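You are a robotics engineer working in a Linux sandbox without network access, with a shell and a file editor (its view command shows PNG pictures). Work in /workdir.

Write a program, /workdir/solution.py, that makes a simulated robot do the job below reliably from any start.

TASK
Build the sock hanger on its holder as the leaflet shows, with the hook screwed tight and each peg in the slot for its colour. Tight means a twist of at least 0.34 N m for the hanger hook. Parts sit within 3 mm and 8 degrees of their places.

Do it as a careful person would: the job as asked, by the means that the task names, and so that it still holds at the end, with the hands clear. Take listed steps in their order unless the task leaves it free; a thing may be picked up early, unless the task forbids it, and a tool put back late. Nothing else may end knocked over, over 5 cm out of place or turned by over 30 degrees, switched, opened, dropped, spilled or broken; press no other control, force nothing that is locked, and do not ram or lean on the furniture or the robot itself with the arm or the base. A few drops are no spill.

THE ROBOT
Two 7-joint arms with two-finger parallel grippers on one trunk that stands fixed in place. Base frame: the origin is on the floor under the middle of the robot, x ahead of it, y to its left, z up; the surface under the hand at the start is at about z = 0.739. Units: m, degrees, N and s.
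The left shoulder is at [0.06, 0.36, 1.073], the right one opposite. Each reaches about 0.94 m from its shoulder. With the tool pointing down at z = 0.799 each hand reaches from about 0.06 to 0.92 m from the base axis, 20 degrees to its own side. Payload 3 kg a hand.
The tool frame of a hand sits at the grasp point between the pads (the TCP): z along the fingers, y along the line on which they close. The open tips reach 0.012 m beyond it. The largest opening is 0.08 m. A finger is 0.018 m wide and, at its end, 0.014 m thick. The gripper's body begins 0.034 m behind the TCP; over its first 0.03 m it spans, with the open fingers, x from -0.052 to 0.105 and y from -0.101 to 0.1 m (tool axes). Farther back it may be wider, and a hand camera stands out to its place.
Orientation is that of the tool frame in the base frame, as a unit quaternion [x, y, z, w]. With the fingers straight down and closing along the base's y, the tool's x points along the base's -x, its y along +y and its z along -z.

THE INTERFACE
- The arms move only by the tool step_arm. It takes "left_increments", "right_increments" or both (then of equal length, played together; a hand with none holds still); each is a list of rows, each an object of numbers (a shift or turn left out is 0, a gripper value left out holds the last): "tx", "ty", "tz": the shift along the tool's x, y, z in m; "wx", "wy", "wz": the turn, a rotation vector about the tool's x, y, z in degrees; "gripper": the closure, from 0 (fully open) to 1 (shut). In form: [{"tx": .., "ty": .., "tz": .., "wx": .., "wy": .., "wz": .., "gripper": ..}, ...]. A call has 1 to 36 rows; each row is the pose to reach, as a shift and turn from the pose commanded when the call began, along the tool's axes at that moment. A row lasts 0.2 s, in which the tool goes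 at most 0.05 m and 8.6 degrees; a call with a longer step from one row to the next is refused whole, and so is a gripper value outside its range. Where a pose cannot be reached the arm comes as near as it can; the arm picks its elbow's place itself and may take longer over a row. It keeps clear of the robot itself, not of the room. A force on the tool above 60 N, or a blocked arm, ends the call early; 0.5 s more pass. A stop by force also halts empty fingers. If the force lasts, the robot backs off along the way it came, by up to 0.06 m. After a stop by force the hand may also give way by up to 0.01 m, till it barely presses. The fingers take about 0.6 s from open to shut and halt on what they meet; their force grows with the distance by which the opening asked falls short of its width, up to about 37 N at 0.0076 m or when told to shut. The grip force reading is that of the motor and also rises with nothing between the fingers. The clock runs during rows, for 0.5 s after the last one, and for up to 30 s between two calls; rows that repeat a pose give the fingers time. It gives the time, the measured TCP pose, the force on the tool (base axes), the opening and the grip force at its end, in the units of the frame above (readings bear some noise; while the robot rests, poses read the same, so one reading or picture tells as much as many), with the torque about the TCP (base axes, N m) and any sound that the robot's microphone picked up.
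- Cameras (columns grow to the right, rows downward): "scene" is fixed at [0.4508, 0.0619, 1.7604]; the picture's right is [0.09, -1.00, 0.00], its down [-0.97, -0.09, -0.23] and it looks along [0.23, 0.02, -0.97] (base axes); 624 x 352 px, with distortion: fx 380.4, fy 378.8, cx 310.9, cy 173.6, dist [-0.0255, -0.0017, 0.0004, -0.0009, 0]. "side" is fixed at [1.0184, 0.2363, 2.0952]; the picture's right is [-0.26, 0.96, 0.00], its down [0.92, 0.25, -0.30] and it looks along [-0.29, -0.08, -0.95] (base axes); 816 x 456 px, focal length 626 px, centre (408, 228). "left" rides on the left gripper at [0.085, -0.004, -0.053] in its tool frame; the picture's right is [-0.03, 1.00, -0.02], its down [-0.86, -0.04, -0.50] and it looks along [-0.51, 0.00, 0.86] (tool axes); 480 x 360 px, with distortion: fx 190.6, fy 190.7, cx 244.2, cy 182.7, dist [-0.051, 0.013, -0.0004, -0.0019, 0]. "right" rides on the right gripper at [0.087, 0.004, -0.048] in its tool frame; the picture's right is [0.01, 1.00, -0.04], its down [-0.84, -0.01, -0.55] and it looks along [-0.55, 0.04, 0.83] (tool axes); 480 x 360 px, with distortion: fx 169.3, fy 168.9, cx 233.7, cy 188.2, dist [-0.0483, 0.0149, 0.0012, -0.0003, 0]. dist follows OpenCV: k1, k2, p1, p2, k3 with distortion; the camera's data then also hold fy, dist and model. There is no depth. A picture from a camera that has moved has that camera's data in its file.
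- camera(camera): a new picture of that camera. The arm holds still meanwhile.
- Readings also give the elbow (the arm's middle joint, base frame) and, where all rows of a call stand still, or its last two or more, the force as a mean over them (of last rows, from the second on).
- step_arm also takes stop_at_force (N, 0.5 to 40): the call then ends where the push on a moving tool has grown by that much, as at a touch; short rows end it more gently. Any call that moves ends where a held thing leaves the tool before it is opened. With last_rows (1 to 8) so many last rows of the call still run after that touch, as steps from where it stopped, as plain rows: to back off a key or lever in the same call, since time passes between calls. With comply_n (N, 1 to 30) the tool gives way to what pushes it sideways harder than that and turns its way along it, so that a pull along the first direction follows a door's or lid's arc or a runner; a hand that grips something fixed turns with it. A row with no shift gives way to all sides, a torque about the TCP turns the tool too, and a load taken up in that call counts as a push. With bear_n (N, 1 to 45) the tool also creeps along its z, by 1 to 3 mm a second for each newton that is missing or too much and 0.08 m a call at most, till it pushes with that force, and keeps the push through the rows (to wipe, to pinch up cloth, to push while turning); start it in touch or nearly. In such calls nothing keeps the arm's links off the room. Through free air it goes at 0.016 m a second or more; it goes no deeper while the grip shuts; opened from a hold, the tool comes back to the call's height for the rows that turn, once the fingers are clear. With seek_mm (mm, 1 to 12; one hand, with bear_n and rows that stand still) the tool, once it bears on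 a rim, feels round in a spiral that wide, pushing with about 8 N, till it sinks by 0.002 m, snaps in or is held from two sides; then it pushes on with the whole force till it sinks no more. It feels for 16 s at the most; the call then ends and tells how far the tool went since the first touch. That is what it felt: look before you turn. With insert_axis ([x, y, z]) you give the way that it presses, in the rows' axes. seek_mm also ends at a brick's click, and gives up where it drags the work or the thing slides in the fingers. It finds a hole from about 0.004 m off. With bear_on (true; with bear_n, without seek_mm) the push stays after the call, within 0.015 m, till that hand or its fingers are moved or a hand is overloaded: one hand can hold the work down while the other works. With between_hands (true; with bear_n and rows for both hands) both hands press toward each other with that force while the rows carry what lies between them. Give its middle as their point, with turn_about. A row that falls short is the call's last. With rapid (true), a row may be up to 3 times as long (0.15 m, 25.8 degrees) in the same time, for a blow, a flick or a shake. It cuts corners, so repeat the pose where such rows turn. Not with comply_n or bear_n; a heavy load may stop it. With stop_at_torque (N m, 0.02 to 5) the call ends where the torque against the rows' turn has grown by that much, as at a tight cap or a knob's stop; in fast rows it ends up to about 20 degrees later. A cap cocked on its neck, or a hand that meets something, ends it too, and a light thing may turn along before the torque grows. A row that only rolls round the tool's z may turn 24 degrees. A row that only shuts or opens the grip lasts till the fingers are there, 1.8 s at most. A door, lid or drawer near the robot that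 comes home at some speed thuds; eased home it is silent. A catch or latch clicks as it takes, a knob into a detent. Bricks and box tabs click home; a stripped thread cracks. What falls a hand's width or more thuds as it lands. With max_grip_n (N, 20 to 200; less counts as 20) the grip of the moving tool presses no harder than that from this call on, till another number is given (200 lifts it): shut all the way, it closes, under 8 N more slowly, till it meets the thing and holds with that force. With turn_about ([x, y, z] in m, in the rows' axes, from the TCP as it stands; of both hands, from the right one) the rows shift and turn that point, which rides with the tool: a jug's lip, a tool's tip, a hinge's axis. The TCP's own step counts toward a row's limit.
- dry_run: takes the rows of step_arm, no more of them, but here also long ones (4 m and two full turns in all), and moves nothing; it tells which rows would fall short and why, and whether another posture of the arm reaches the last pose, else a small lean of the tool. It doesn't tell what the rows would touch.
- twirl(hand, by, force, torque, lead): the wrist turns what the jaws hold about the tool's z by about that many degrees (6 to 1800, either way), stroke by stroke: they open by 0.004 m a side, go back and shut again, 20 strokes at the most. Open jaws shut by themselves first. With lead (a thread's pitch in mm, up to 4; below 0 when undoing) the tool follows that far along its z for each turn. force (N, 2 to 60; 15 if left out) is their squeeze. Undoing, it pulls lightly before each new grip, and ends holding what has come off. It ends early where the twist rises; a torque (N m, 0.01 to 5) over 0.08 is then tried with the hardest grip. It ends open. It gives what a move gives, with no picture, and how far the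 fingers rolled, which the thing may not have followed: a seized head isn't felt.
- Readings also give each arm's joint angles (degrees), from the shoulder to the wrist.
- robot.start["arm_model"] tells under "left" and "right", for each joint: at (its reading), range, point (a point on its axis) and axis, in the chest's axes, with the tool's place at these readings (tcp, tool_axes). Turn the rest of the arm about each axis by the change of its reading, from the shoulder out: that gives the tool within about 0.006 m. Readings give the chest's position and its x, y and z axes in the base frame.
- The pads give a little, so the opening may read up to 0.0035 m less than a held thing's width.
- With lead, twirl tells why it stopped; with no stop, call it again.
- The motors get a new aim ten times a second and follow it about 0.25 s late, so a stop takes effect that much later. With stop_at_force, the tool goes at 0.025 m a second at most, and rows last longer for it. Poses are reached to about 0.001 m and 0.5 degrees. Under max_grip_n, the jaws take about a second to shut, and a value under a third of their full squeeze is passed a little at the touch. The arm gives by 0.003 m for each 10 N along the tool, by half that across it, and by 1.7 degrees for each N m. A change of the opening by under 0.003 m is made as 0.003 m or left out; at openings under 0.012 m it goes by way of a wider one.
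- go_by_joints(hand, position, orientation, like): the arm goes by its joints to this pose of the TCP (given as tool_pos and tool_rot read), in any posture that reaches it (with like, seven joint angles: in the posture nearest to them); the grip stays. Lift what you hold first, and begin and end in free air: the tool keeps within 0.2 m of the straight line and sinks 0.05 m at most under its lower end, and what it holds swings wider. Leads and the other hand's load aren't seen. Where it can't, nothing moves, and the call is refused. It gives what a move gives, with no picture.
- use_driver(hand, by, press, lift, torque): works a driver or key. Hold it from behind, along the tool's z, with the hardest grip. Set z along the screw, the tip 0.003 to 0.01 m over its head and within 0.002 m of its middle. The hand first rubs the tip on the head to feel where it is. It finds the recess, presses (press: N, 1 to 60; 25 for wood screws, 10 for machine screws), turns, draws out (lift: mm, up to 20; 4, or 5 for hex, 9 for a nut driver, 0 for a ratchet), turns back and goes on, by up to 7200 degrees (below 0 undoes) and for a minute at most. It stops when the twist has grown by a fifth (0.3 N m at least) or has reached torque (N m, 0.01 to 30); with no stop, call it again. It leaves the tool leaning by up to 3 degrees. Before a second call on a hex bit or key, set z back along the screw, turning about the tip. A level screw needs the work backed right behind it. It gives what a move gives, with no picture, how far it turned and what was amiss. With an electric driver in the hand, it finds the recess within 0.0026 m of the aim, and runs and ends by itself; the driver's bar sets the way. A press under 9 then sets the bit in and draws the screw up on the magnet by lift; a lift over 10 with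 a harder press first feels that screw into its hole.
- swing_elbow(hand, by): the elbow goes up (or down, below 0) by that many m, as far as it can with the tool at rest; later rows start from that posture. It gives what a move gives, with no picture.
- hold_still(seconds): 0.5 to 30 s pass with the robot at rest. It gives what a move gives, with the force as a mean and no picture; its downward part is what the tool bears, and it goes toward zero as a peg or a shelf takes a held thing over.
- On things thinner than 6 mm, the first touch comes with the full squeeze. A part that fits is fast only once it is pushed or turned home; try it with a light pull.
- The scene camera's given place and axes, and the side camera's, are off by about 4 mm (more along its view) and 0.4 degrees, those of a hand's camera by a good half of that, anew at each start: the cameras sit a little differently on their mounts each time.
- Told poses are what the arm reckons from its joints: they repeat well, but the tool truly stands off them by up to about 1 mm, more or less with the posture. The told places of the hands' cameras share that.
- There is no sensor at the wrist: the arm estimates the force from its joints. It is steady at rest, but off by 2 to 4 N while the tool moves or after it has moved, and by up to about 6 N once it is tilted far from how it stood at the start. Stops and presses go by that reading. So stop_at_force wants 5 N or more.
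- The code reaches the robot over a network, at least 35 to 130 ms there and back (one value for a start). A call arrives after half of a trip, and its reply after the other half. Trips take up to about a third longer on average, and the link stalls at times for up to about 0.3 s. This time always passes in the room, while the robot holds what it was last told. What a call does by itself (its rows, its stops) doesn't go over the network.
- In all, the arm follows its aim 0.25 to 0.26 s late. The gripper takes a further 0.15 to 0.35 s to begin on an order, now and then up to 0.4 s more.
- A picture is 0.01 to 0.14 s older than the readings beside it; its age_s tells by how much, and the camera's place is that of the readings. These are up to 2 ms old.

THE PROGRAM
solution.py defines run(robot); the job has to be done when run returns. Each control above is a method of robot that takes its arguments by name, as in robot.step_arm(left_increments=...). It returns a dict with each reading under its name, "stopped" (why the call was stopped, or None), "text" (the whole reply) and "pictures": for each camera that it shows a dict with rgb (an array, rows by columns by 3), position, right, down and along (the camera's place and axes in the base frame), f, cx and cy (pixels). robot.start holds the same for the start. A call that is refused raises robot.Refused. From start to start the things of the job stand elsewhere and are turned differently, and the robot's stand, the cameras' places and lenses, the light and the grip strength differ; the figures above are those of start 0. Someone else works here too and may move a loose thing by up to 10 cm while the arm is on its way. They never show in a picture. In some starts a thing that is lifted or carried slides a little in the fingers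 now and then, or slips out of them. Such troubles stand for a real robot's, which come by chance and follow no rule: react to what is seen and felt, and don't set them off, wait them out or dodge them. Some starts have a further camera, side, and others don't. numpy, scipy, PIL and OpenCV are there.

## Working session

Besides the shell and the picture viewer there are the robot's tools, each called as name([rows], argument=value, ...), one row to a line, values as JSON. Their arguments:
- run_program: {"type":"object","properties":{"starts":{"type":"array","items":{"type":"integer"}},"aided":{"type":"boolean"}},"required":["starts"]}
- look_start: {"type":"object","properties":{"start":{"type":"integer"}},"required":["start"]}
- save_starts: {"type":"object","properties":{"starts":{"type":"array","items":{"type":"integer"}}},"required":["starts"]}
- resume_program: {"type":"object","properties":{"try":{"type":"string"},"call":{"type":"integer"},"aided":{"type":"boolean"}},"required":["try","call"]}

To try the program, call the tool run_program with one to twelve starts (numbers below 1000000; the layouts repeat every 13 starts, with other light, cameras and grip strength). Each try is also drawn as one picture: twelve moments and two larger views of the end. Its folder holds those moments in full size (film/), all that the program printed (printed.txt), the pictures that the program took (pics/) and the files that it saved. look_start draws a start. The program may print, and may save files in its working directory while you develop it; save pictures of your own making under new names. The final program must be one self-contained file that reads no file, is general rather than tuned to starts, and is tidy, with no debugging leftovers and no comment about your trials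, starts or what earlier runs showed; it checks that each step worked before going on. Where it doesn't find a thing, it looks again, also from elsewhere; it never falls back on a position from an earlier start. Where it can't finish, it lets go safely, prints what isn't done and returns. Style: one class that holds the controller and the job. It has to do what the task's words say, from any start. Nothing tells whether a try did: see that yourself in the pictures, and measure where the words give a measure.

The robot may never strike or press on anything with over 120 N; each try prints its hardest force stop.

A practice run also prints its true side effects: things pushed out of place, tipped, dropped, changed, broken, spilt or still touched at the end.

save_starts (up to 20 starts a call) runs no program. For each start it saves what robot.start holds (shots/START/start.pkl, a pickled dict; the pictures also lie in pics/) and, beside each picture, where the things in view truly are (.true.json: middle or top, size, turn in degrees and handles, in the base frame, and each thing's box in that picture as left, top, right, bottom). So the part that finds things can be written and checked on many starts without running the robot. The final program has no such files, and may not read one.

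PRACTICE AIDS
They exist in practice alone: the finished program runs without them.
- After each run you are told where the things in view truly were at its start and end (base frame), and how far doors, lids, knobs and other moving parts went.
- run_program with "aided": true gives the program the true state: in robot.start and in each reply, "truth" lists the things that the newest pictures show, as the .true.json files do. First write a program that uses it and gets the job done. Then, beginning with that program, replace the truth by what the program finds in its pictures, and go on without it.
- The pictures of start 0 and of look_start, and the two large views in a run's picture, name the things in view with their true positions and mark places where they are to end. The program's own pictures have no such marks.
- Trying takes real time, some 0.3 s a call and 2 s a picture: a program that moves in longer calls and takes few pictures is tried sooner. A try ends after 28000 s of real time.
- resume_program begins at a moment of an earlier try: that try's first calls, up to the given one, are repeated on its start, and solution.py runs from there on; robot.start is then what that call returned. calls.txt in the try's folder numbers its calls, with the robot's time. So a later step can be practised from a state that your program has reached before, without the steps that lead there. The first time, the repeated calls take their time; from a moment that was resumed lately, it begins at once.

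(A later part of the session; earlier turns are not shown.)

```bash
cd /workdir; cat src/p5_plan.py; cat src/p1_geom.py | head -70
```

```text
# ----------------------------------------------------------------- reach and clearance

def posture(hand, tools):
    """Roughly how an arm with its elbow up stands for each of the tool poses."""
    axes, shoulder = tools[..., :3, :3], SHOULDER * (1, SIDES[hand], 1)
    flange = tools[..., :3, 3] - WRIST_BACK * axes[..., 2]
    home = unit((shoulder - flange) * (1, 1, 0))
    offset = unit(np.einsum("...i,...ij->...j", home, axes) * (1, 1, 0))
    wrist = flange + WRIST_OFFSET * np.einsum("...ij,...j->...i", axes, offset)
    stretch = np.linalg.norm(shoulder - wrist, axis=-1)
    corner = np.arccos(np.clip((FOREARM ** 2 + stretch ** 2 - UPPER_ARM ** 2) / (2 * FOREARM * stretch), -1, 1))
    rise = np.arcsin((shoulder - wrist)[..., 2] / stretch)
    slope = np.arctan2(-axes[..., 2, 2], -(home * axes[..., 2]).sum(-1))
    roll = SIDES[hand] * np.degrees(np.arctan2(offset[..., 1], offset[..., 0]))
    return Record(shoulder=shoulder, wrist=wrist, stretch=stretch, roll=wrapped(roll - ROLL_MIDDLE),
                  bend=np.degrees(slope - corner - rise) - 12,
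                  sideways=np.degrees(np.arcsin(np.abs(np.cross(home, axes[..., 2])[..., 2]).clip(0, 1))))


def strain(hand, tools):
    """How awkward tool poses are for an arm; infinite where it can't take them."""
    arm = posture(hand, tools)
    lean = np.degrees(np.arccos(-tools[..., 2, 2].clip(-1, 1)))
    roll_left = ROLL_RANGE - np.abs(arm.roll) - 0.4 * arm.sideways
    cost = lean / 15 + 4 * ramp(arm.stretch, 0.685, 0.717) + ramp(roll_left, 90, 0) + 2 * ramp(arm.bend, 5, -30)
    return np.where((arm.stretch < 0.717) & (roll_left > 8) & (arm.bend > -30), cost, np.inf)


def route(hand, start, end, step=0.04, turn_step=8.0):
    """Tool poses from start to end along a line, turning the way round that the wrist can."""
    lean = angle_between(start[:3, 2], end[:3, 2])
    axis = unit(np.cross(Z, end[:3, 2] @ start[:3, :3]))
    twist = heading((inverse(start @ turn(axis, lean)) @ end)[:3, 0])
    expected = SIDES[hand] * (posture(hand, start).roll - posture(hand, end).roll)
    twist = expected + wrapped(twist - expected)
    way = end[:3, 3] - start[:3, 3]
    count = int(max(np.linalg.norm(way) / step, np.hypot(lean, twist) / turn_step)) + 1
    return [shift(t * way) @ start @ turn(axis, t * lean) @ turn(Z, t * twist)
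            for t in np.arange(1, count + 1) / count]


def rows_for(origin, poses):
    """The rows for step_arm; their rotation vectors run on beyond half a turn."""
    rows, last = [], np.zeros(3)
    for pose in poses:
        step = inverse(origin) @ pose
        vector = rotation_of(step)
        last = min((vector, vector - 360 * unit(vector)), key=lambda v: np.linalg.norm(v - last))
        rows.append(dict(zip(("tx", "ty", "tz", "wx", "wy", "wz"), np.r_[step[:3, 3], last].tolist())))
    return rows


def surface_points(boxes, spacing):
    points = []
    for low, high in boxes:
        steps = [np.linspace(a, b, int((b - a) / spacing) + 2) for a, b in zip(low, high)]
        grid = np.array(list(product(*steps)))
        points.append(grid[((grid == low) | (grid == high)).any(1)])
    return np.vstack(points)


@lru_cache(maxsize=None)
def hand_points():
    """Points on a shut hand in its tool frame, how they move as it opens, and the room to keep under them."""
    fingers = surface_points(finger_boxes(0.01 * MM), 7 * MM)
    body = np.vstack([surface_points(MM * np.array(HAND_FRONT), 10 * MM),
                      surface_points(MM * np.array(HAND_BACK), 25 * MM)])
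    points, counts = np.vstack([fingers, body]), (len(fingers), len(body))
    return points, np.sign(points[:, 1]) * np.repeat((0.5, 0), counts), MM * np.repeat((0.5, 5), counts)


@lru_cache(maxsize=None)
def part_points(kind):
    shape = model(kind)
    return np.vstack([shape.corners, shape.points[::3]])


def cells_of(points):
    return (points[..., :2] - AREA[0]) / MM


def relief(parts, table, scale):
    """Height maps of the table with the parts on it, which are widened by each of the margins."""
    heights = np.full(np.int32(cells_of(AREA[1])), table, np.float32)
    pieces = [piece for part in parts for piece in np.split(
        apply(part.pose, scale * model(part.kind).corners), model(part.kind).piece_ends)]
    for piece in sorted(pieces, key=lambda piece: piece[:, 2].max()):
        hull = cv2.convexHull(np.int32(16 * cells_of(piece)[:, ::-1]))
        cv2.fillConvexPoly(heights, hull, piece[:, 2].max(), shift=4)
    maps = []
    for more in np.diff([0, *MARGIN_COSTS]):
        heights = cv2.dilate(heights, cv2.getStructuringElement(cv2.MORPH_ELLIPSE, (2 * int(more) + 1,) * 2))
        maps.append(heights)
    return np.array(maps)


def depth_in(heights, points):
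    """How far points lie under a height map, or under each of several."""
    cells = np.int32(cells_of(points) + 0.5).clip(0, np.array(heights.shape[-2:]) - 1)
    return heights[..., cells[..., 0], cells[..., 1]] - points[..., 2]


def placed(poses, points):
    return points @ poses[:, :3, :3].transpose(0, 2, 1) + poses[:, None, :3, 3]


def lift_needed(hand, tools, openings, heights):
    """How far each tool pose has to go up for hand and forearm to clear a height map."""
    points, spread, room = hand_points()
    points = placed(tools, points) + spread[:, None] * np.reshape(openings, (-1, 1, 1)) * tools[:, None, :3, 1]
    arm = posture(hand, tools)
    disc = 0.035 * np.array(list(product(range(-2, 3), range(-2, 3), [-2])))
    forearm = [(arm.wrist + back * unit(arm.shoulder - arm.wrist))[:, None] + disc for back in (0.0, 0.13)]
    return np.maximum((depth_in(heights, points) + room).max(-1), depth_in(heights, np.hstack(forearm)).max(-1))


def pose_costs(hand, tools, openings, maps):
    """The strain of tool poses plus a price for little room; infinite where they can't be taken."""
    costs, openings = np.full(len(tools), np.inf), np.broadcast_to(openings, len(tools))
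    level = (np.abs(tools[:, 2, 1]) < 0.38) & (tools[:, 2, 2] < -0.2)
    costs[level] = np.maximum(strain(hand, tools[level]), strain(hand, shift(0.08 * Z) @ tools[level]))
    possible = np.flatnonzero(np.isfinite(costs))
    for first in range(0, len(possible), 40):
        some = possible[first:first + 40]
        touching = lift_needed(hand, tools[some], openings[some], maps) > 0
        costs[some] += np.where(touching.T, list(MARGIN_COSTS.values()), 0).max(1)
    return costs + 10 * np.abs(tools[:, 2, 1])


def way_free(part, scale, roofs, walls, centre):
    """The shift, away from the centre if it can be, that brings a part out from under other things, or None."""
    points = apply(part.pose, scale * part_points(part.kind)) + DRAG_HEIGHT * Z
    outward = heading(points.mean(0) - centre)
    for length, angle in sorted(product(range(0, 150, 10), range(-120, 121, 15)), key=lambda way: way[0] + abs(way[1]) / 2):
        way = length * MM * turn(Z, outward + angle)[:3, 0]
        if depth_in(roofs, points + way).max() < 0:
            blocked = [np.sum(depth_in(walls, points + share * way) > 0) for share in np.linspace(0, 1, 20)]
            if max(blocked) == blocked[0]:
                return way + 4 * MM * unit(way)
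    return None


# -------------------------------------------------------------------------------- grips

def faces_of(kind):
    """The sides from which a part can be taken, in mm.

    Each has a frame (z outward, y along the closing line), its height in that frame, the part's width,
    the slack of the open fingers, the places along x and the depths for the pads, and the tool's pitches.
    """
    s, wide = SIZE, range(-60, 61, 15)
    if kind == "hub":
        half = (s.hub_top - s.hub_bottom) / 2
        return [(turn(Z, yaw) @ shift((s.hub_top - half) * Z) @ turn(Y, side), s.hub / 2 if side % 180 else half,
                 s.hub, 16, (0,) if side % 180 else (0, -14, 14), (14, 8), wide)
                for yaw, side in product(range(0, 360, 90), repeat=2) if yaw < 180]
    if kind == "arm":
        across = s.arm_top - s.arm_bottom, s.arm_width
        return [(shift((s.arm_top - across[0] / 2) * Z - 20 * X) @ turn(X, 90 * side), across[side % 2] / 2,
                 across[1 - side % 2], 15, (-15, 20, 55) if side else range(-15, 76, 15), (13, 7.5),
                 wide if side else range(-60, 61, 10)) for side in range(4)]
    if kind == "hook":
        ring = shift(s.ring_at * Z)
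        return ([(ring @ turn(Y, angle), s.ring, s.wire, 19, (0,), (13,), (-30, 0, 30)) for angle in range(-105, 121, 15)]
                + [(ring @ turn(Z, yaw) @ turn(Y, 90), s.wire / 2, 2 * s.ring + s.wire, 16, (0,), (13, 10, 8),
                    range(-40, 41, 5)) for yaw in (90, 270)])
    heads = [shift(s.head_height / 2 * Z) @ turn(Z, yaw) for yaw in range(0, 360, 15)]
    return ([(head, s.head_height / 2, s.head - 1, 9, (0,), (9.3,), range(-40, 41, 10)) for head in heads[:12]]
            + [(head @ turn(Y, 90), s.head / 2, s.head - 1, 12, (0,), (16.5,), range(-60, 61, 5)) for head in heads])


def grip_set(poses, widths, openings, prices):
    return Record(poses=np.array(poses), widths=np.array(widths), openings=np.array(openings), prices=np.array(prices))


@lru_cache(maxsize=None)
def firm_grips(kind, scale):
    """The grips in which a part lies flat between the pads: tool poses in its frame, widths, openings and prices."""
    options, points = [], scale * part_points(kind)
    for frame, top, width, slack, places, depths, pitches in faces_of(kind):
        boxes = np.vstack([finger_boxes(MM * (scale * width + 3)), grown(MM * np.array(HAND_FRONT + HAND_BACK), 3 * MM)])
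        for x, depth, yaw, pitch in product(places, depths, (0, 180), pitches):
            grip = scaled(frame, scale * MM) @ dipped(pointing_down(MM * (scale * (x * X + top * Z) - depth * Z), yaw, pitch))
            local = apply(inverse(grip), points)[:, None]
            if not ((local > boxes[:, 0]) & (local < boxes[:, 1])).all(-1).any():
                options.append((grip, scale * MM * width, MM * (scale * width + slack), abs(x) / 20 + (depth < depths[0])))
    return grip_set(*zip(*options))


def rough_grips(part, scale):
    """Grips that only get some of a part between the fingers, enough to bring it to a free spot; no width is known."""
    options, lowest = [], lowest_of(part, scale)
    heights = relief([part], lowest - 0.1, scale)[1]
    leans = np.array([dipped(pointing_down(0 * Z, yaw, pitch) @ turn(X, roll))
                      for yaw, pitch, roll in product(range(0, 360, 15), range(-60, 61, 15), (0, -15, 15))])
    for point, opening in product(apply(part.pose, scale * MM * np.array(SPINE[part.kind])), (0.024, 0.044, 0.076)):
        tools = shift([*point[:2], max(point[2] - 7 * MM, lowest + MM)]) @ leans
        fingers = placed(tools, surface_points(finger_boxes(opening), 7 * MM))
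        options += [(inverse(part.pose) @ tool, np.nan, opening, 50 * opening + 30 * gap(tool, part.pose)[0])
                    for tool in tools[depth_in(heights, fingers).max(1) < 0]]
    return grip_set(*zip(*options))


def dipped(tool):
    """The pose in which the lowest corner of the pads is as high as the given tool point."""
    return shift(MM * (np.abs(tool[2, :3]) @ (9, 20, 12)) * Z) @ tool


def ways_in(kind):
    """The poses, in the frame of its place, in which a part may be let go; a peg may stand proud at first."""
    count = 12 if kind == "hook" else SYMMETRY[kind]
    heights = (0, 9 * MM, 14 * MM) if kind == "peg" else (0,)
    return [shift(height * Z) @ turn(Z, 360 * n / count) for height in heights for n in range(count)]


def free_spots(part, maps, ground, centre, scale):
    """Poses on free spots of the table round the centre in which a part can be put down on its way."""
    room = cv2.distanceTransform(ground & (maps[0] < centre[2] + MM), cv2.DIST_L2, 3)
    spots = level_grid(centre[2], 0.01).reshape(-1, 3)
    merits = depth_in(room, spots * (1, 1, 0)).clip(0, 100) - 120 * np.linalg.norm(spots - centre, axis=1)
    poses, points, resting = [], scale * part_points(part.kind), ways_to_rest(part, scale)
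    for hand in HANDS * 3:
        in_reach = np.linalg.norm((spots - SHOULDER * (1, SIDES[hand], 1))[:, :2], axis=1) < 0.73
        best = spots[np.where(in_reach, merits, -np.inf).argmax()]
        poses += [shift(best) @ turn(Z, yaw) @ pose for yaw, pose in product(range(0, 360, 30), resting)]
        merits[np.linalg.norm(spots - best, axis=1) < 0.1] = -np.inf
    return [pose for pose in poses if depth_in(room, apply(pose, points) * (1, 1, 0)).min() > 15]


def ways_to_rest(part, scale):
    """Poses over the origin in which to put a part down: about as it lies, upright, and on the way to upright."""
    poses = [scaled(pose, scale) for pose in rests(part.kind)]
    nearest = min((twin for pose in poses for twin in twins(part.kind, pose)), key=lambda pose: tilt_between(pose, part.pose))
    if part.kind == "peg" or nearest[2, 2] > 0.999:
        return [nearest]
    return [nearest] + [pose for pose in poses if pose[2, 2] > 0.7 or part.kind != "hook" and abs(pose[2, 0]) > 0.999]


def ways_down(part, rest, scale):
    """The poses, in the frame of a resting pose, from which a part tips into it when let go."""
    corners, ups, ways = scale * model(part.kind).corners, [rest[2, :3]], []
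    if 3 < tilt_between(rest, part.pose) < tilt_between(ways_to_rest(part, scale)[0], part.pose) + 1:
        ups.append(part.pose[2, :3])
    if part.kind == "hook" and rest[2, 2] > 0.999:
        ups += [apply(turn(Z, yaw) @ turn(Y, 30), Z) for yaw in range(0, 360, 90)]
    for up in ups:
        pivot = corners[np.argmin(corners @ up)]
        tilt = turn(unit(np.cross(up, ups[0])), angle_between(up, ups[0]))
        ways.append(shift(pivot + np.min((corners - pivot) @ ups[0]) * ups[0]) @ tilt @ shift(-pivot))
    return ways


def lowest_of(part, scale):
    return apply(part.pose, scale * model(part.kind).corners)[:, 2].min()


def holding_costs(poses, grips, maps):
    """Costs by pose of the part, hand and grip."""
    return np.reshape([[pose_costs(hand, pose @ grips.poses, grips.openings, maps) + grips.prices / 2 for hand in HANDS]
                       for pose in poses], (-1, len(HANDS), len(grips.poses)))


def ending_costs(ends, grips, maps):
    """Holding costs for pairs of a place and a way in, plus a price for letting go short of the place."""
    costs = holding_costs([pose_of(place) @ way for place, way in ends], grips, maps)
    return costs + np.reshape([300 * np.linalg.norm(way[:3, 3]) for _, way in ends], (-1, 1, 1))


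def fitting_costs(kind, ends, grips):
    """The hook is screwed with a grip along its axis and a long first stroke; pegs are best pushed in from above."""
    slant = np.degrees(np.arccos(-grips.poses[:, 2, 2].clip(-1, 1)))
    if kind != "hook":
        return 3 * REGRIP_COST * (kind == "peg") * (np.linalg.norm(grips.poses[:, :2, 3], axis=1) > MM)
    tools = np.reshape([pose_of(place) @ way for place, way in ends], (-1, 1, 4, 4)) @ grips.poses
    costs = np.stack([np.abs(SIDES[hand] * posture(hand, tools).roll - 90) / 40 for hand in HANDS], 1)
    return np.where((slant < 1) & (np.abs(grips.poses[:, 0, 3]) < MM), costs, np.inf)


def new_place(local, on=None, depth=0.0, part=None, **names):
    """Where a part goes: it sinks in by depth, at the pose local of the part that fills the place it is on."""
    return Record(local=local, on=on, depth=depth, part=part, **names)


def pose_of(place):
    if place.on is None:
        return place.local
    return (pose_of(place.on) if place.on.part is None else place.on.part.pose) @ place.local


def stand_in(seat):
    return new_part(seat.kind, pose_of(seat))


def onward_costs(goal_costs, stops, stop_costs):
    """For each stop, what the cheapest chain of moves from there to a goal costs."""
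    first = {}
    taking = stop_costs[[first.setdefault(id(place), number) for number, (place, _) in enumerate(stops)]]
    onward = np.full(len(stops), np.inf)
    for _ in range(4):
        ends = np.vstack([goal_costs, stop_costs + onward[:, None, None]])
        onward = (taking + ends.min(0)).min((1, 2)) + REGRIP_COST
    return onward


def cheapest_move(part, grips, ends, costs, rival=Record(cost=np.inf)):
    """The move with the least of the costs by end, hand and grip, unless the rival is as cheap."""
    if costs.min(initial=np.inf) >= rival.cost:
        return rival
    end, hand, grip = np.unravel_index(costs.argmin(), costs.shape)
    return Record(cost=costs.min(), part=part, hand=HANDS[hand], grip=grips.poses[grip], width=grips.widths[grip],
                  opening=grips.openings[grip], rough=np.isnan(grips.widths[grip]), place=ends[end][0], way=ends[end][1])


"""Builds the sock hanger on its holder: hub, four arms, hook and twelve pegs.

Poses are 4 x 4 matrices in the base frame, lengths are metres and angles degrees.
Every part has a small solid model. Its pose comes from fitting the model's edges to
pictures of the hand cameras; grips are chosen by reach and clearance.
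"""
from contextlib import suppress
from functools import lru_cache
from itertools import permutations, product
from types import SimpleNamespace as Record

import cv2
import numpy as np
from scipy import ndimage
from scipy.optimize import linear_sum_assignment
from scipy.spatial.transform import Rotation

HANDS = ("left", "right")
SIDES = {"left": 1, "right": -1}
X, Y, Z = np.eye(3)
MM = 0.001
FULL_OPENING = 0.08
PIXEL_OFFSET = 0.5
TABLE_HEIGHT = 0.739
TABLE_SIDES = np.array(list(product((-0.07, 0.2), (-0.57, 0.57), [0])))
AREA = np.array([[0.40, -0.70], [1.20, 0.76]])

SHOULDER = np.array([0.06, 0.36, 1.073])
UPPER_ARM, FOREARM, WRIST_OFFSET, WRIST_BACK = 0.3266, 0.3928, 0.088, 0.207
ROLL_MIDDLE, ROLL_RANGE = -45.0, 164.0

# Boxes round the gripper's body, its camera and the wrist, in mm in the tool frame.
HAND_FRONT = [((-19, -101, -50), (19, 101, -34)), ((-52, -28, -80), (-19, 28, -35)),
              ((62, -24, -80), (108, 24, -33))]
HAND_BACK = [((-26, -102, -75), (26, 102, -55)), ((-32, -104, -106), (32, 104, -75)),
             ((30, -24, -110), (108, 24, -80)), ((-52, -52, -250), (52, 52, -106))]
MARGIN_COSTS = {1: np.inf, 3: 6.0, 6: 2.0, 12: 0.7}
REGRIP_COST = 6.0
ROUGH_COST = 45.0
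DRAG_HEIGHT = 10 * MM
CLEAR_HEIGHT = 0.14

GIVE_PER_NEWTON = 0.45 * MM
PUSH_FIT_LENGTH = 27 * MM
SOCKET_PLAY = 2.85
THREAD_LEAD = 1.7 * MM
TIGHT_TWIST = 0.5
TIP_EDGE = MM * np.array([7, 0, 11.5])
CAMERA_IN_TOOL = np.array([0.085, 0.0, -0.05])
PARKED = np.array([0.55, 0.66, 1.06])
PARKED_JOINTS = [-31, 5, 0, 113, 0, 61, -31]
OVERVIEW = (("right", 0.62, -0.25), ("right", 0.60, 0.0), ("left", 0.62, 0.42), ("left", 0.62, 0.2), ("left", 0.60, 0.0))

# Sizes of the kit in mm; one common scale factor is measured at every start.
SIZE = Record(
    socket=41.63, socket_hole=27.79, socket_top=62.5, socket_depth=15.0,
    strip_width=28.37, strip_top=6.8,
    post_in=139.0, post_out=154.17, post_width=28.33, post_top=67.1,
    hub=51.63, hub_bottom=11.5, hub_top=29.45, spigot=26.8, stud=10.8, stud_top=53.0,
    hub_corner=4.34, hub_hole=10.1, hub_hole_at=17.12,
    arm_length=140.94, arm_width=21.07, arm_bottom=13.4, arm_top=22.55, foot=11.5,
    tenon=9.64, tenon_at=-64.73, arm_seat=17.15,
    slot_length=16.67, slot_width=10.81, slot_first=-22.82, slot_pitch=32.37,
    rack_length=148.7, rack_width=91.7, rack_top=78.5, rack_board=7.0,
    rack_pitch=43.75, rack_row=45.8,
    head=19.3, head_height=10.6, neck=10.0, neck_width=15.2, neck_thickness=9.6,
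    legs=15.5, legs_width=13.3, legs_thickness=8.4, jaws=56.0, jaws_width=9.0, peg_length=72.0, peg_tip=6.2,
    flange=50.8, flange_top=4.4, boss=28.9, boss_top=21.5,
    wire=7.2, ring=18.75, ring_at=54.5, ring_from=-33.7, stem_top=29.4,
    sheet_width=405.0, sheet_height=330.0, sheet_lean=30.0,
```

```bash
cd /workdir; dev/st runs/023_*
```

```text
_start12 huR12 arL17> arL6 arL7 arL5 !con:295 !con:312 S@26 arL5 arL5 feel hoL18t94> hoL4 peR5 push peR1 peR1
_start14 huR0 feel arL7 arL3 arL1 hoL50t94> S@26 arL0 hoL16t108> hoL0 peR3 peR3 peL2 peR1 peR4 peL2 peR1 peR0 peR4 !con:1096 peR3 peL1 peR0 swin swin swin
_start15 huL46> S@14 huL0 arL3 arL1 arL1 arL0 hoL16t94> hoL0 !con:474 !con:491 S@38 hoL0 peR4 peL2 peL1 peL1 peR9> peR6 peL2 peL0 peR0 peL5 peL2 peR0 peL0 push swin swin swin swin swin swin swin swin !squ:1596
_start16 huL2 !con:104 !con:121 S@16 huL0 arL1 arL1 feel !ins:310 feel arL6 arL1 hoL26t94> hoL12t94> !con:497 !con:512 S@41 hoL15t93> hoL0 peR3 peR2 peR1 peL0 peR4 peR3 peL1 peR0 peR3 peL3 peR3 peR1 swin swin swin swin
_start17 arL12> huL0 arL2 arL1 feel arL0 arL0 hoL13t93> hoL0 peL5 peR4 push peR2 push peR2 push peR10 push feel push feel peR4 push peR3 peR1 push feel peL10 push peR7 feel push feel push push !sit:1355 S@77 peR2 push push push !sit:1499 S@88 peR0 push push push !sit:1646 S@99 peL24t86> peR0 feel !ins:1782 feel !ins:1798 feel !ins:1814 !del:1816 put_ peR0 feel !ins:1883 push push push !sit:1970 S@121
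_start18 huL1 feel arL4 arL3 arL2 feel arL1 hoL23t94> hoL1 !con:403 !con:420 S@32 hoL1 peL7 peR4 peR4 peR1 peR6 push peR3 peR0 peR0 peL7 push peR4 peR0 push peR0 swin swin swin swin
_start20 hoL56t94> !pic:113 hoL56t94> !con:125 !con:142 S@17 hoL56t108> SLIP S@23 huL0 arL3 arL0 arL0 arL0 hoL16t108> hoL0 !con:561 peR4 peL3 SLIP !del:790 S@56 peL3 peL2 peL1 peL6 peR6 peR1 peL0 peR5 peL4 peR2 peL0 swin swin swin swin swin swin swin swin !squ:1528
_start22 arR35> !tra:117 !del:118 put_ S@14 arR43> !pic:200 arR43> !con:212 !con:230 S@23 arR39> S@29 huL7 arR4 arL1 arL1 arR34t179> arL23t180> !con:605 !con:622 S@50 arR5 hoL15t94> hoR2 !scr:815 S@62
_start23 arL34> S@14 arL46> !pic:187 arL46> !con:199 !con:216 S@23 huL1 arR6 arL0 SLIP !tra:415 !del:416 S@39 arL0 arL0 arL46> S@51 arL4 hoL14t94> hoR0 peR4 peR3 peR2 peR1 peR5 peR2 peR1 peR1 feel !ins:1285 feel !ins:1301 peR6 peR2 peR0 peR0 swin swin swin swin swin
_start24 arL8> huL4 arR14 arR14 arR2 feel arL1 arL0 hoL15t94> hoR0 !con:452 !con:470 S@34 hoR0 peR3 peR3 peR2 peR1 peR3 push peR1 peR1 feel !ins:1036 feel !ins:1058 feel !ins:1080 !del:1082 put_ SLIP !tra:1089 !del:1090 S@72 peR0
```

```bash
cd /workdir; dev/ln 023_start17 900 1360 190 | grep -v "PIC\|refit\|=height\|height_in\|follow" | cut -c1-190 | head -230
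```

```text
 travel right (787.0 103.1 930.7|y-157.0 t160.0)
 #384 r 12r [786. 102.9 931.5] F [0.2, 0.1, 1.5] Tz 0.14 w17.7/38 t727 
 held peg 0.85 n61 /1 d [1.1 0.2 0.1] [-0. -0.2 -0.7] (787.1 103.2 915.9|y52.6 t0.4) TRUE d[-0.3 0.7 -0.2] y54.0 t1
 #386 r 2r [784.5 102.7 930.7] F [0.1, -0.5, 1.0] Tz 0.12 w17.7/38 t728 
 =aim (785.1 102.7 850.4|y-156.1 t160.2) 
 #387 r 11r {'saf': 7} [784.8 102.7 877. ] F [-0.1, 2.3, 3.9] Tz 0.12 w17.7/38 t731 
 #388 r 5r {'saf': 36} [785.6 102.6 864.7] F [-3.6, -1.2, 16.2] Tz 0.12 w17.7/38 t733 
 #389 r 11r {'saf': 19.8} [789.1 105.2 860.7] F [-1.7, 0.3, 34.3] Tz 0.11 w17.7/38 t736 
 #390 r 9r {'saf': 7.0} [789.2 104.6 855.6] F [-1.8, -1.1, 0.6] Tz 0.07 w17.7/38 t737 STOP r2 force
 =press False 
 =insert True 
 =deliver True 
 #391 r 1r g27 [789.4 104.8 856.7] F [-0.5, 0.8, 1.2] Tz -0.03 w27.8/0 t738 
 #392 r 4r [789.1 105.8 901.3] F [0.4, 0.9, 1.2] Tz 0.15 w27.8/0 t739 
 push_home peg/blue(790.6 105.1 840.1|y53.4 t1.4) blue peg of arm 1
 travel left (786.1 103.0 893.0|y180.0 t180.0) 0
 #393 r 20r [ 584.4 -550.4 1043.6] F [1.5, 0.4, 1.8] Tz 0.24 w27.8/0 t744 
 #394 r 3r [ 551.4 -658.9 1061.6] F [1.2, 0.8, 0.7] Tz -0.01 w27.8/0 t746 
 #395 l 16r g0 [784.9 103.5 894.3] F [0.2, 0.2, 0.3] Tz 0.07 w0.0/29 t750 
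 work_in left (786.1 103.0 848.0|y180.0 t180.0) 40
 #396 l 9r {'saf': 40} [786.6 102.2 864.6] F [-4.7, 2.4, 17.3] Tz 0.0 w0.0/29 t752 
 #397 l 12r {'saf': 22.7} [789.3 101.3 864.8] F [-0.8, 1.4, 2.5] Tz -0.05 w0.0/30 t755 STOP r9 force
 =press False 
 feel_in left
 #398 l 3r {'bear_n': 10, 'seek_mm': 4, 'insert_axis': [0.012023266580738575, 0.007963514225632237, 0.9998960063436129]} [792.5 105.6 862.5] F [-4.2, -2.6, 7.4] Tz -0.11 w0.0/29 t772 {'the l
 #399 l 1r [792.6 105.5 862.5] F [-2.8, -3.1, 4.8] Tz -0.11 w0.0/30 t772 
 #400 l 2r {'saf': 40} [793.3 105.3 862. ] F [-7.3, -1.5, 17.9] Tz -0.11 w0.0/29 t774 
 #401 l 10r {'saf': 22.1} [796.2 104.5 861.7] F [-0.5, 1.5, 2.9] Tz -0.1 w0.0/30 t776 STOP r9 force
 =press False 
 =work_in False 
 #402 l 3r [785.2 102.5 890.9] F [0.5, 0.1, -1.8] Tz -0.1 w0.0/29 t777 
 look_at [0.7861 0.103 0.8259] 0.16 0
 travel left (768.3 103.0 898.5|y180.0 t180.0) 0.08
 #404 l 1r g80 [768.6 102.3 897.7] F [0.7, 0.3, -0.4] Tz -0.06 w79.8/0 t779 
 push_home peg/blue(787.8 102.6 841.2|y51.9 t0.0) blue peg of arm 1
 travel left (787.7 102.6 893.0|y180.0 t180.0) 0
 #406 l 1r g0 [787.5 101.6 892.8] F [0.3, -0.8, -1.3] Tz 0.05 w0.0/29 t782 
 work_in left (787.7 102.6 848.0|y180.0 t180.0) 40
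 #407 l 9r {'saf': 40} [788.4 101.2 861.8] F [-3.0, 1.3, 14.4] Tz -0.09 w0.0/29 t784 
 #408 l 10r {'saf': 25.6} [790.2 99.6 861.7] F [-1.8, 0.4, 2.9] Tz -0.06 w0.0/29 t786 STOP r10 force
 =press False 
 feel_in left
 #409 l 3r {'bear_n': 10, 'seek_mm': 4, 'insert_axis': [0.012023266580738575, 0.005951636950146041, 0.999910005489665]} [790.6 100.8 859.9] F [3.0, 1.7, 7.9] Tz 0.04 w0.0/29 t803 {'the left 
 #410 l 1r [789.7 101.2 859.8] F [1.6, 2.7, 4.9] Tz -0.06 w0.0/29 t804 
 #411 l 2r {'saf': 40} [789.9 100.9 859.6] F [0.8, 2.8, 13.1] Tz -0.07 w0.0/30 t805 
 #412 l 9r {'saf': 26.9} [791.2 99.6 854.9] F [-5.3, 2.8, 32.7] Tz 0.12 w0.0/30 t807 
 #413 l 7r {'saf': 7.299999999999997} [792.5 99.3 849.1] F [0.3, 1.3, 2.6] Tz 0.08 w0.0/29 t809 STOP r7 force
 =press True 
 =work_in True 
 #414 l 3r [787.4 103.2 891.5] F [-0.3, -0.2, -2.0] Tz -0.03 w0.0/29 t810 
 look_at [0.7877 0.1026 0.8259] 0.16 60
 travel left (778.8 87.2 898.5|y-120.0 t180.0) 0.08
 #415 l 8r g80 [778.6 87.1 898. ] F [0.1, 0.4, -1.3] Tz 0.01 w79.3/0 t813 
 =sits True 
 =next_move move[4.4 right peg/blue(652.4 -270.1 813.7|y78.0 t0.0) grip(0.0 0.0 15.7|y-150.0 t160.0) end(803.2 -26.0 825.9|y142.3 t0.0) final=blue peg of arm 4] cpu3.8
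 travel right (652.4 -270.1 889.3|y-72.0 t160.0) 0.08
 #417 l 16r [ 549.5 660.4 1059.6] F [-0.2, -1.2, -0.6] Tz 0.01 w79.3/0 t821 
 #418 r 14r g80 [ 652.2 -271. 891. ] F [0.7, -0.1, -0.2] Tz 0.07 w80.1/0 t825 
 #420 r 1r g27 [ 652.5 -269.9 890.2] F [0.7, 0.0, 0.5] Tz -0.05 w27.0/0 t827 
 #421 r 2r [ 652.6 -269.8 869.8] F [1.4, 1.5, -0.1] Tz 0.03 w27.0/0 t828 
 #422 r 9r {'saf': 9} [ 652. -269.3 829.3] F [0.2, -0.4, 1.5] Tz 0.17 w27.0/0 t830 
 #423 r 1r g0 [ 652.2 -269.4 829.2] F [0.3, -0.7, 1.9] Tz 0.07 w17.7/38 t831 
 #424 r 8r [ 652.6 -270. 914.3] F [0.9, -0.4, -0.3] Tz 0.05 w17.7/38 t834 
 travel right (803.2 -26.0 921.7|y-7.7 t160.0)
 #425 r 13r [803.7 -25.8 921.7] F [-1.5, -0.9, 2.1] Tz 0.35 w17.7/38 t837 
 held peg 0.85 n56 /1 d [ 0.2 0. -1.1] [ 0.4 -0.6 0.7] (803.9 -25.8 905.0|y142.8 t0.8) TRUE d[-0.3 -0.3 0.8] y142.0 t0
 #427 r 2r [802.3 -26.5 922.6] F [-1.4, -0.2, 2.5] Tz 0.1 w17.7/38 t838 
 =aim (802.5 -26.5 842.6|y-8.8 t160.6) 
 #428 r 11r {'saf': 7} [802.1 -26.1 869.5] F [-1.3, 1.5, 1.7] Tz 0.27 w17.7/38 t841 
 #429 r 5r {'saf': 36} [803.7 -25. 864.9] F [-3.4, -0.9, 26.6] Tz 0.1 w17.7/38 t842 
 #430 r 15r {'saf': 9.399999999999999} [804.4 -25.2 856.3] F [-4.1, 1.4, -2.0] Tz 0.13 w17.7/38 t844 STOP r5 force
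 =press False 
 =insert True 
 =deliver True 
 #431 r 1r g27 [804.9 -25.4 857.7] F [-1.5, 0.7, -0.6] Tz 0.08 w27.8/0 t845 
 #432 r 4r [804.7 -25.2 902.7] F [-1.2, -1.2, -0.2] Tz 0.07 w27.8/0 t846 
 push_home peg/blue(804.6 -25.2 839.6|y141.8 t0.7) blue peg of arm 4
 travel right (806.3 -26.5 894.4|y180.0 t165.0) 0
 #433 r 20r g0 [806.1 -25.7 915. ] F [-0.5, 0.6, 2.0] Tz 0.02 w0.0/29 t851 
 #434 r 6r g0 [806.6 -26.1 895. ] F [-0.2, -0.3, 3.4] Tz 0.2 w0.0/30 t853 
 work_in right (806.3 -26.5 849.4|y180.0 t165.0) 40
 #435 r 9r {'saf': 40} [807.4 -26.1 865.4] F [-2.5, -0.6, 16.9] Tz 0.25 w0.0/29 t855 
 #436 r 11r {'saf': 23.1} [808.6 -25.3 855.4] F [-7.8, -3.2, 33.8] Tz 0.22 w0.0/30 t858 
 #437 r 6r {'saf': 7.0} [808.9 -25.5 850.8] F [0.2, 1.0, 4.6] Tz 0.11 w0.0/29 t859 STOP r2 force
 =press True 
 =work_in True 
 #438 r 3r [805.9 -25.8 894.6] F [0.4, -0.2, 0.3] Tz -0.01 w0.0/29 t860 
 =sits True 
 =next_move move[2.8 right peg/blue(833.8 -149.9 813.7|y74.4 t0.0) grip(0.0 0.0 14.7|y165.0 t170.0) end(678.0 -43.7 825.9|y55.4 t0.0) final=blue peg of arm 3] 
 travel right (833.8 -149.9 888.4|y-120.6 t170.0) 0.08
 #440 r 8r g80 [ 833.7 -149.6 888.2] F [1.5, -1.0, 1.2] Tz 0.34 w79.6/0 t865 
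 #442 r 1r g27 [ 833.7 -149.4 888.3] F [1.4, -0.7, 1.4] Tz 0.36 w27.6/0 t867 
 #443 r 1r [ 833.4 -149.3 867.9] F [-0.2, -0.5, 1.3] Tz 0.1 w27.6/0 t868 
 #444 r 8r {'saf': 9} [ 833.3 -149.2 827.5] F [-1.3, 0.3, 1.6] Tz 0.23 w27.6/0 t870 
 #445 r 1r g0 [ 833.4 -149.2 827.8] F [-0.8, 0.6, 1.2] Tz 0.04 w17.7/38 t871 
 #446 r 8r [ 833.1 -149. 912.7] F [-0.6, 0.8, 1.6] Tz 0.11 w17.7/38 t873 
 travel right (678.0 -43.7 920.7|y-139.6 t170.0)
 #447 r 9r [677.4 -44.4 920.1] F [-0.5, -0.9, 0.6] Tz 0.06 w17.7/38 t876 
 held peg 0.79 n56 /1 d [ 0.6 0.1 -0.2] [-0. -0.5 -1.1] (678.1 -44.3 905.2|y54.4 t0.7) TRUE d[-0.5 0.2 0.5] y55.0 t1
 #449 r 2r [675.9 -43.6 920.2] F [-1.1, -1.2, 0.8] Tz 0.04 w17.7/38 t877 
 =aim (675.9 -43.4 840.8|y-139.5 t170.4) 
 #450 r 11r {'saf': 7} [675.9 -43.9 867.5] F [-0.6, 0.2, 3.0] Tz 0.15 w17.7/38 t880 
 #451 r 5r {'saf': 36} [677.7 -42.1 857.1] F [-1.8, -1.6, 22.2] Tz 0.14 w17.7/38 t881 
 #452 r 12r {'saf': 13.8} [677.5 -42.3 840.3] F [-7.5, -5.0, 31.9] Tz 0.09 w17.7/38 t884 
 #453 r 1r [677.1 -42.3 840.4] F [-1.2, -1.8, 3.3] Tz -0.02 w17.7/39 t885 
 =press True 
 =insert True 
 =deliver True 
 #454 r 1r g27 [677.2 -42.4 839. ] F [-0.9, -0.5, 1.8] Tz -0.06 w27.8/0 t886 
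 #455 r 4r [676.6 -42.8 883.9] F [0.8, 1.3, 0.0] Tz 0.06 w27.8/0 t887 
 =sits True 
 =next_move move[1.4 right peg/blue(821.7 -191.5 813.7|y74.5 t0.0) grip(0.0 0.0 13.3|y-165.0 t180.0) end(661.0 89.3 825.9|y-39.7 t0.0) final=blue peg of arm 2] 
 travel right (821.7 -191.5 887.0|y-90.5 t180.0) 0.08
 #457 r 7r g80 [ 821.9 -190.9 887.3] F [0.4, 0.3, 0.6] Tz 0.14 w79.6/0 t890 
 #459 r 1r g27 [ 822.5 -191.2 886.2] F [0.3, -0.2, 0.1] Tz 0.33 w27.6/0 t892 
 #460 r 1r [ 822.3 -192.2 867.4] F [0.6, -0.5, 1.3] Tz 0.13 w27.6/0 t892 
 #461 r 9r {'saf': 9} [ 822.4 -191.9 827. ] F [1.7, -0.1, 1.4] Tz 0.24 w27.6/0 t895 
 #462 r 1r g0 [ 822.4 -192. 827.2] F [1.8, 0.0, 1.6] Tz 0.24 w17.7/38 t896 
 #463 r 8r [ 822. -192.2 911.5] F [1.4, 0.1, 1.4] Tz 0.06 w17.7/38 t898 
 travel right (661.0 89.3 919.4|y155.3 t180.0)
 #464 r 20r [660. 89.9 998.6] F [-0.7, 0.2, -0.4] Tz -0.09 w17.7/38 t903 
 #465 r 2r [661.1 89.5 918.9] F [-0.7, -1.1, 1.2] Tz 0.01 w17.7/38 t904 
 held peg 0.83 n57 /1 d [0.2 0. 0.2] [ 0. -0.4 1.7] (661.3 89.5 905.8|y-38.0 t0.4) TRUE d[ 0.5 -0.4 -0. ] y-40.0 t0
 #467 r 2r [659.3 88. 918.7] F [0.2, 0.1, 0.8] Tz 0.12 w17.7/38 t905 
 =aim (659.8 88.8 839.0|y154.8 t179.6) 
 #468 r 11r {'saf': 7} [659.5 89.1 865.2] F [-0.9, 0.1, 1.8] Tz 0.2 w17.7/38 t908 
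 #469 r 5r {'saf': 36} [662.3 90.5 863.3] F [-3.8, -4.1, 32.3] Tz 0.02 w17.9/38 t909 
 #470 r 16r {'saf': 7.0} [662.9 91.1 848.9] F [-1.8, -0.3, 3.1] Tz -0.1 w17.9/38 t912 STOP r10 force
 =press False 
 =insert True 
 =deliver True 
 #471 r 1r g27 [663.4 91. 848.6] F [0.9, 0.9, 1.8] Tz 0.04 w27.8/0 t913 
 #472 r 4r [663.2 90.8 894.2] F [0.5, 1.7, -0.1] Tz -0.02 w27.8/0 t914 
 push_home peg/blue(663.1 91.2 835.8|y-39.1 t0.7) blue peg of arm 2
 travel right (659.9 88.8 893.0|y-170.0 t180.0) 0
 #473 r 5r g0 [660.2 89.2 893.8] F [-0.7, -0.5, 2.5] Tz 0.02 w0.0/30 t916 
 work_in right (659.9 88.8 848.0|y-170.0 t180.0) 40
 #474 r 9r {'saf': 40} [659.9 89.5 859.4] F [-1.7, 0.3, 12.0] Tz 0.14 w0.0/30 t918 
 #475 r 9r {'saf': 28.0} [660.6 89.5 858.4] F [0.8, 1.4, 3.7] Tz 0.11 w0.0/30 t921 STOP r9 force
 =press False 
 feel_in right
 #476 r 3r {'bear_n': 10, 'seek_mm': 4, 'insert_axis': [0.004502588988668484, -0.005635240263151311, 0.9999739850413988]} [661. 88.5 856.9] F [3.5, -1.4, 5.7] Tz -0.11 w0.0/30 t938 {'the rig
 #477 r 1r [660.9 88.4 856.9] F [3.8, -1.3, 4.1] Tz -0.11 w0.0/30 t939 
 #478 r 1r {'saf': 40} [660.9 88.5 856.9] F [0.7, -4.4, 11.9] Tz -0.04 w0.0/29 t940 
 #479 r 8r {'saf': 28.1} [661.5 89.5 856.3] F [-1.9, -6.6, 33.0] Tz 0.0 w0.0/29 t942 
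 #480 r 8r {'saf': 7.0} [663.3 89.4 849. ] F [-0.7, -1.0, 4.2] Tz 0.2 w0.0/30 t944 STOP r7 force
 =press True 
 =work_in True 
 #481 r 3r [659. 89.1 891.6] F [0.6, 2.4, 1.2] Tz 0.11 w0.0/30 t945 
 =sits True 
=do_step None cpu18.7
do_step [4]
 =next_move move[10.5 left peg/red(643.6 -312.7 813.7|y78.2 t0.0) grip(0.0 0.0 16.3|y45.0 t140.0) end(808.9 126.9 825.9|y50.7 t0.0) final=red peg of arm 1] cpu12.5
 travel left (643.6 -312.7 890.0|y123.2 t140.0) 0.08
 #483 r 20r [ 551.1 -659.6 1059.3] F [0.1, 1.6, 0.0] Tz 0.08 w0.0/30 t963 
 #484 l 20r g80 [ 626.6 -118.4 924.6] F [0.1, 1.5, -0.9] Tz -0.15 w79.3/0 t968 
 #485 l 5r g80 [ 644.5 -312.9 891. ] F [0.5, 0.7, -0.7] Tz -0.11 w79.3/0 t969 
 #487 l 1r g27 [ 645.5 -312.6 890.6] F [0.0, 0.3, -1.1] Tz -0.17 w27.6/0 t971 
 #488 l 2r [ 644.3 -312.2 870.4] F [-0.1, 0.2, -0.2] Tz -0.06 w27.6/0 t972 
 #489 l 9r {'saf': 9} [ 643.7 -312.3 830.1] F [0.0, 1.0, -0.3] Tz -0.06 w27.6/0 t974 
 #490 l 1r g0 [ 643.7 -312.3 830.1] F [-0.1, 0.8, -0.3] Tz -0.04 w17.7/39 t975 
 #491 l 8r [ 644. -312.1 914.9] F [0.7, 0.7, -1.5] Tz -0.32 w17.7/38 t977 
 travel left (808.9 126.9 922.3|y95.7 t140.0)
 #492 l 18r [809.3 127.3 921.9] F [0.6, 0.1, -0.8] Tz -0.04 w17.7/38 t981 
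 held peg 0.91 n63 /1 d [-0. -0.8 -0.5] [0.6 0.2 0.9] (809.3 126.4 905.1|y51.8 t0.4) TRUE d[-0.2 0.4 -0.4] y51.0 t0
 #494 l 2r [809. 128.7 922.5] F [0.6, -0.2, -1.4] Tz -0.12 w17.7/38 t983 
 =aim (808.9 128.7 842.7|y95.2 t139.4) 
 #495 l 11r {'saf': 7} [809.3 128.3 869.7] F [0.5, 1.2, -1.0] Tz -0.13 w17.7/37 t986 
 #496 l 5r {'saf': 36} [810.3 128.3 859.1] F [-4.7, 0.2, 20.6] Tz -0.14 w17.7/38 t987 
 #497 l 12r {'saf': 15.399999999999999} [810.8 127.4 842.7] F [-5.5, -0.3, 31.6] Tz -0.21 w17.7/38 t990 
 #498 l 1r [810.8 127.2 842.8] F [-0.5, 1.3, 1.9] Tz -0.3 w17.7/38 t991 
 =press True 
 =insert True 
 =deliver True 
 #499 l 1r g27 [811. 127.1 841.5] F [1.0, 1.1, -1.2] Tz -0.13 w27.8/0 t992 
 #500 l 4r [810.9 127.6 886. ] F [1.2, 0.6, -1.1] Tz -0.25 w27.8/0 t993 
 push_home peg/red(811.0 126.1 826.0|y51.2 t0.6) red peg of arm 1
 travel left (811.4 130.6 894.4|y50.0 t165.0) 0
 #501 l 9r g0 [812.3 130.7 894.9] F [-0.6, 1.2, -2.0] Tz 0.04 w0.0/29 t996 
 work_in left (811.4 130.6 849.4|y50.0 t165.0) 40
 #502 l 9r {'saf': 40} [811.9 130.5 853. ] F [0.3, 1.6, 0.2] Tz 0.16 w0.0/29 t998 
 #503 l 5r {'saf': 39.8} [812.1 129.8 850.9] F [-1.9, 2.2, 9.8] Tz 0.01 w0.0/30 t1000 
 #504 l 4r {'saf': 30.2} [812.8 129.3 850.6] F [-4.4, 4.1, 21.8] Tz -0.05 w0.0/29 t1001 
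 #505 l 4r {'saf': 18.2} [813.4 128.8 850.5] F [-6.2, 5.4, 32.1] Tz -0.11 w0.0/29 t1002 
 #506 l 1r [813.3 128.8 850.8] F [-1.9, 2.4, 3.4] Tz 0.05 w0.0/29 t1003 
 =press True 
 =work_in True 
 #507 l 3r [811.7 130.4 893.2] F [-0.4, 1.2, -0.7] Tz 0.03 w0.0/30 t1004 
 =sits True 
 =next_move move[6.9 right peg/red(877.9 -162.3 813.7|y74.5 t0.0) grip(0.0 0.0 16.2|y90.0 t150.0) end(831.3 -41.9 834.9|y144.8 t0.0) final=red peg of arm 4] cpu4.3
 travel right (877.9 -162.3 889.9|y164.5 t150.0) 0.08
 #509 l 17r [ 547.9 659.6 1059.9] F [0.2, 0.2, -0.6] Tz -0.06 w0.0/30 t1013 
 #510 r 16r g80 [ 878.5 -164.5 888.3] F [-1.5, 0.6, 1.5] Tz 0.03 w79.6/0 t1018 
 #512 r 1r g27 [ 878.5 -161.7 888.8] F [-1.6, 0.0, 0.4] Tz 0.17 w27.6/0 t1020 
 #513 r 1r [ 877.8 -161.3 870.2] F [-2.2, -0.7, 2.8] Tz -0.07 w27.6/0 t1021 
 #514 r 9r {'saf': 9} [ 877.5 -160.8 829.3] F [0.4, 0.7, 1.6] Tz -0.01 w27.6/0 t1023 
 #515 r 1r g0 [ 877.1 -161.2 828.7] F [0.3, 0.1, 1.1] Tz 0.0 w17.7/38 t1024 
 #516 r 8r [ 877.4 -161.1 913.5] F [0.9, 0.3, 0.0] Tz -0.08 w17.7/38 t1026 
 travel right (831.3 -41.9 931.2|y-125.2 t150.0)
 #517 r 11r [831.3 -42.7 930.9] F [-1.8, 0.2, 1.9] Tz 0.07 w17.7/38 t1029 
 held peg 0.90 n62 /1 d [ 0.1 -0.6 0.9] [-2. 1.5 0.8] (831.4 -43.2 915.6|y145.7 t2.5) TRUE d[1.4 2.3 0.1] y145.0 t0
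 travel right (828.3 -46.0 930.3|y-128.2 t147.5)
 #519 r 1r [828.5 -45.3 929.6] F [-0.7, -0.2, 1.7] Tz 0.11 w17.7/38 t1031 
 held peg 0.87 n60 /1 d [-0.2 -0.1 0.3] [-0.5 0.4 -0.4] (828.8 -45.4 914.7|y142.1 t0.8) TRUE d[1.5 2.8 0.1] y141.0 t2
 #521 r 2r [827.9 -46. 930. ] F [-0.8, -0.4, 1.2] Tz 0.06 w17.7/38 t1032 
 =aim (828.3 -46.3 849.8|y-127.8 t146.8) 
 #522 r 11r {'saf': 7} [828.4 -45.8 913.3] F [0.6, -0.1, 2.1] Tz 0.25 w17.7/38 t1034 STOP r6 force
 feel_in right
 #523 r 3r {'bear_n': 10, 'seek_mm': 4, 'insert_axis': [0.5460229510097285, 0.0008135395366222486, 0.8377698222805892]} [829.6 -42.2 896.3] F [-3.1, 0.2, 4.4] Tz -0.08 w17.7/38 t1046 STOP st
 #524 r 9r {'saf': 36} [828.4 -45.5 855. ] F [-1.0, 1.0, 4.5] Tz 0.0 w17.7/38 t1049 
 #525 r 6r {'saf': 31.5} [828.9 -46.8 845.9] F [-2.2, -0.4, 6.3] Tz 0.22 w17.7/38 t1050 
 #526 r 1r [828.9 -46.9 845.7] F [-1.9, 0.0, 3.7] Tz 0.17 w17.7/38 t1051 
 =press True 
 =insert True 
 =deliver True 
 #527 r 1r g27 [828.8 -46.9 845.6] F [-2.3, -0.1, 2.8] Tz 0.19 w27.8/0 t1052 
 #528 r 4r [829.3 -46.4 891.2] F [-1.7, -1.6, 2.5] Tz 0.16 w27.8/0 t1054 
 push_home peg/red(829.3 -46.7 830.8|y142.8 t0.7) red peg of arm 4
 travel right (832.4 -45.6 894.4|y-170.0 t165.0) 0
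 #529 r 6r g0 [832.7 -45.4 894.4] F [0.0, -0.6, 1.8] Tz 0.11 w0.0/30 t1056 
 work_in right (832.4 -45.6 849.4|y-170.0 t165.0) 40
 #530 r 9r {'saf': 40} [835.2 -43.4 868.1] F [1.1, 3.2, 17.8] Tz -0.07 w0.0/29 t1058 
 #531 r 13r {'saf': 22.2} [838.2 -41.1 858.3] F [8.9, 5.9, 34.2] Tz -0.94 w0.0/30 t1061 
 #532 r 8r {'saf': 7.0} [840.2 -41.9 855.7] F [0.4, -0.9, 1.7] Tz 0.31 w0.0/31 t1063 STOP r6 force
 =press False 
 feel_in right
 #533 r 3r {'bear_n': 10, 'seek_mm': 4, 'insert_axis': [0.2517237206967482, -0.12306590787956609, 0.9599426809744236]} [839.4 -40.6 815.9] F [-1.3, -0.1, 2.5] Tz 0.25 w0.0/30 t1067 STOP stop
 #534 r 8r {'saf': 40} [839.9 -41.4 854.3] F [-0.6, -0.4, 1.3] Tz 0.0 w0.0/29 t1069 
 #535 r 6r {'saf': 38.7} [840.3 -41.6 843.2] F [1.1, 1.1, 1.6] Tz 0.18 w0.0/30 t1071 
 =press True 
```

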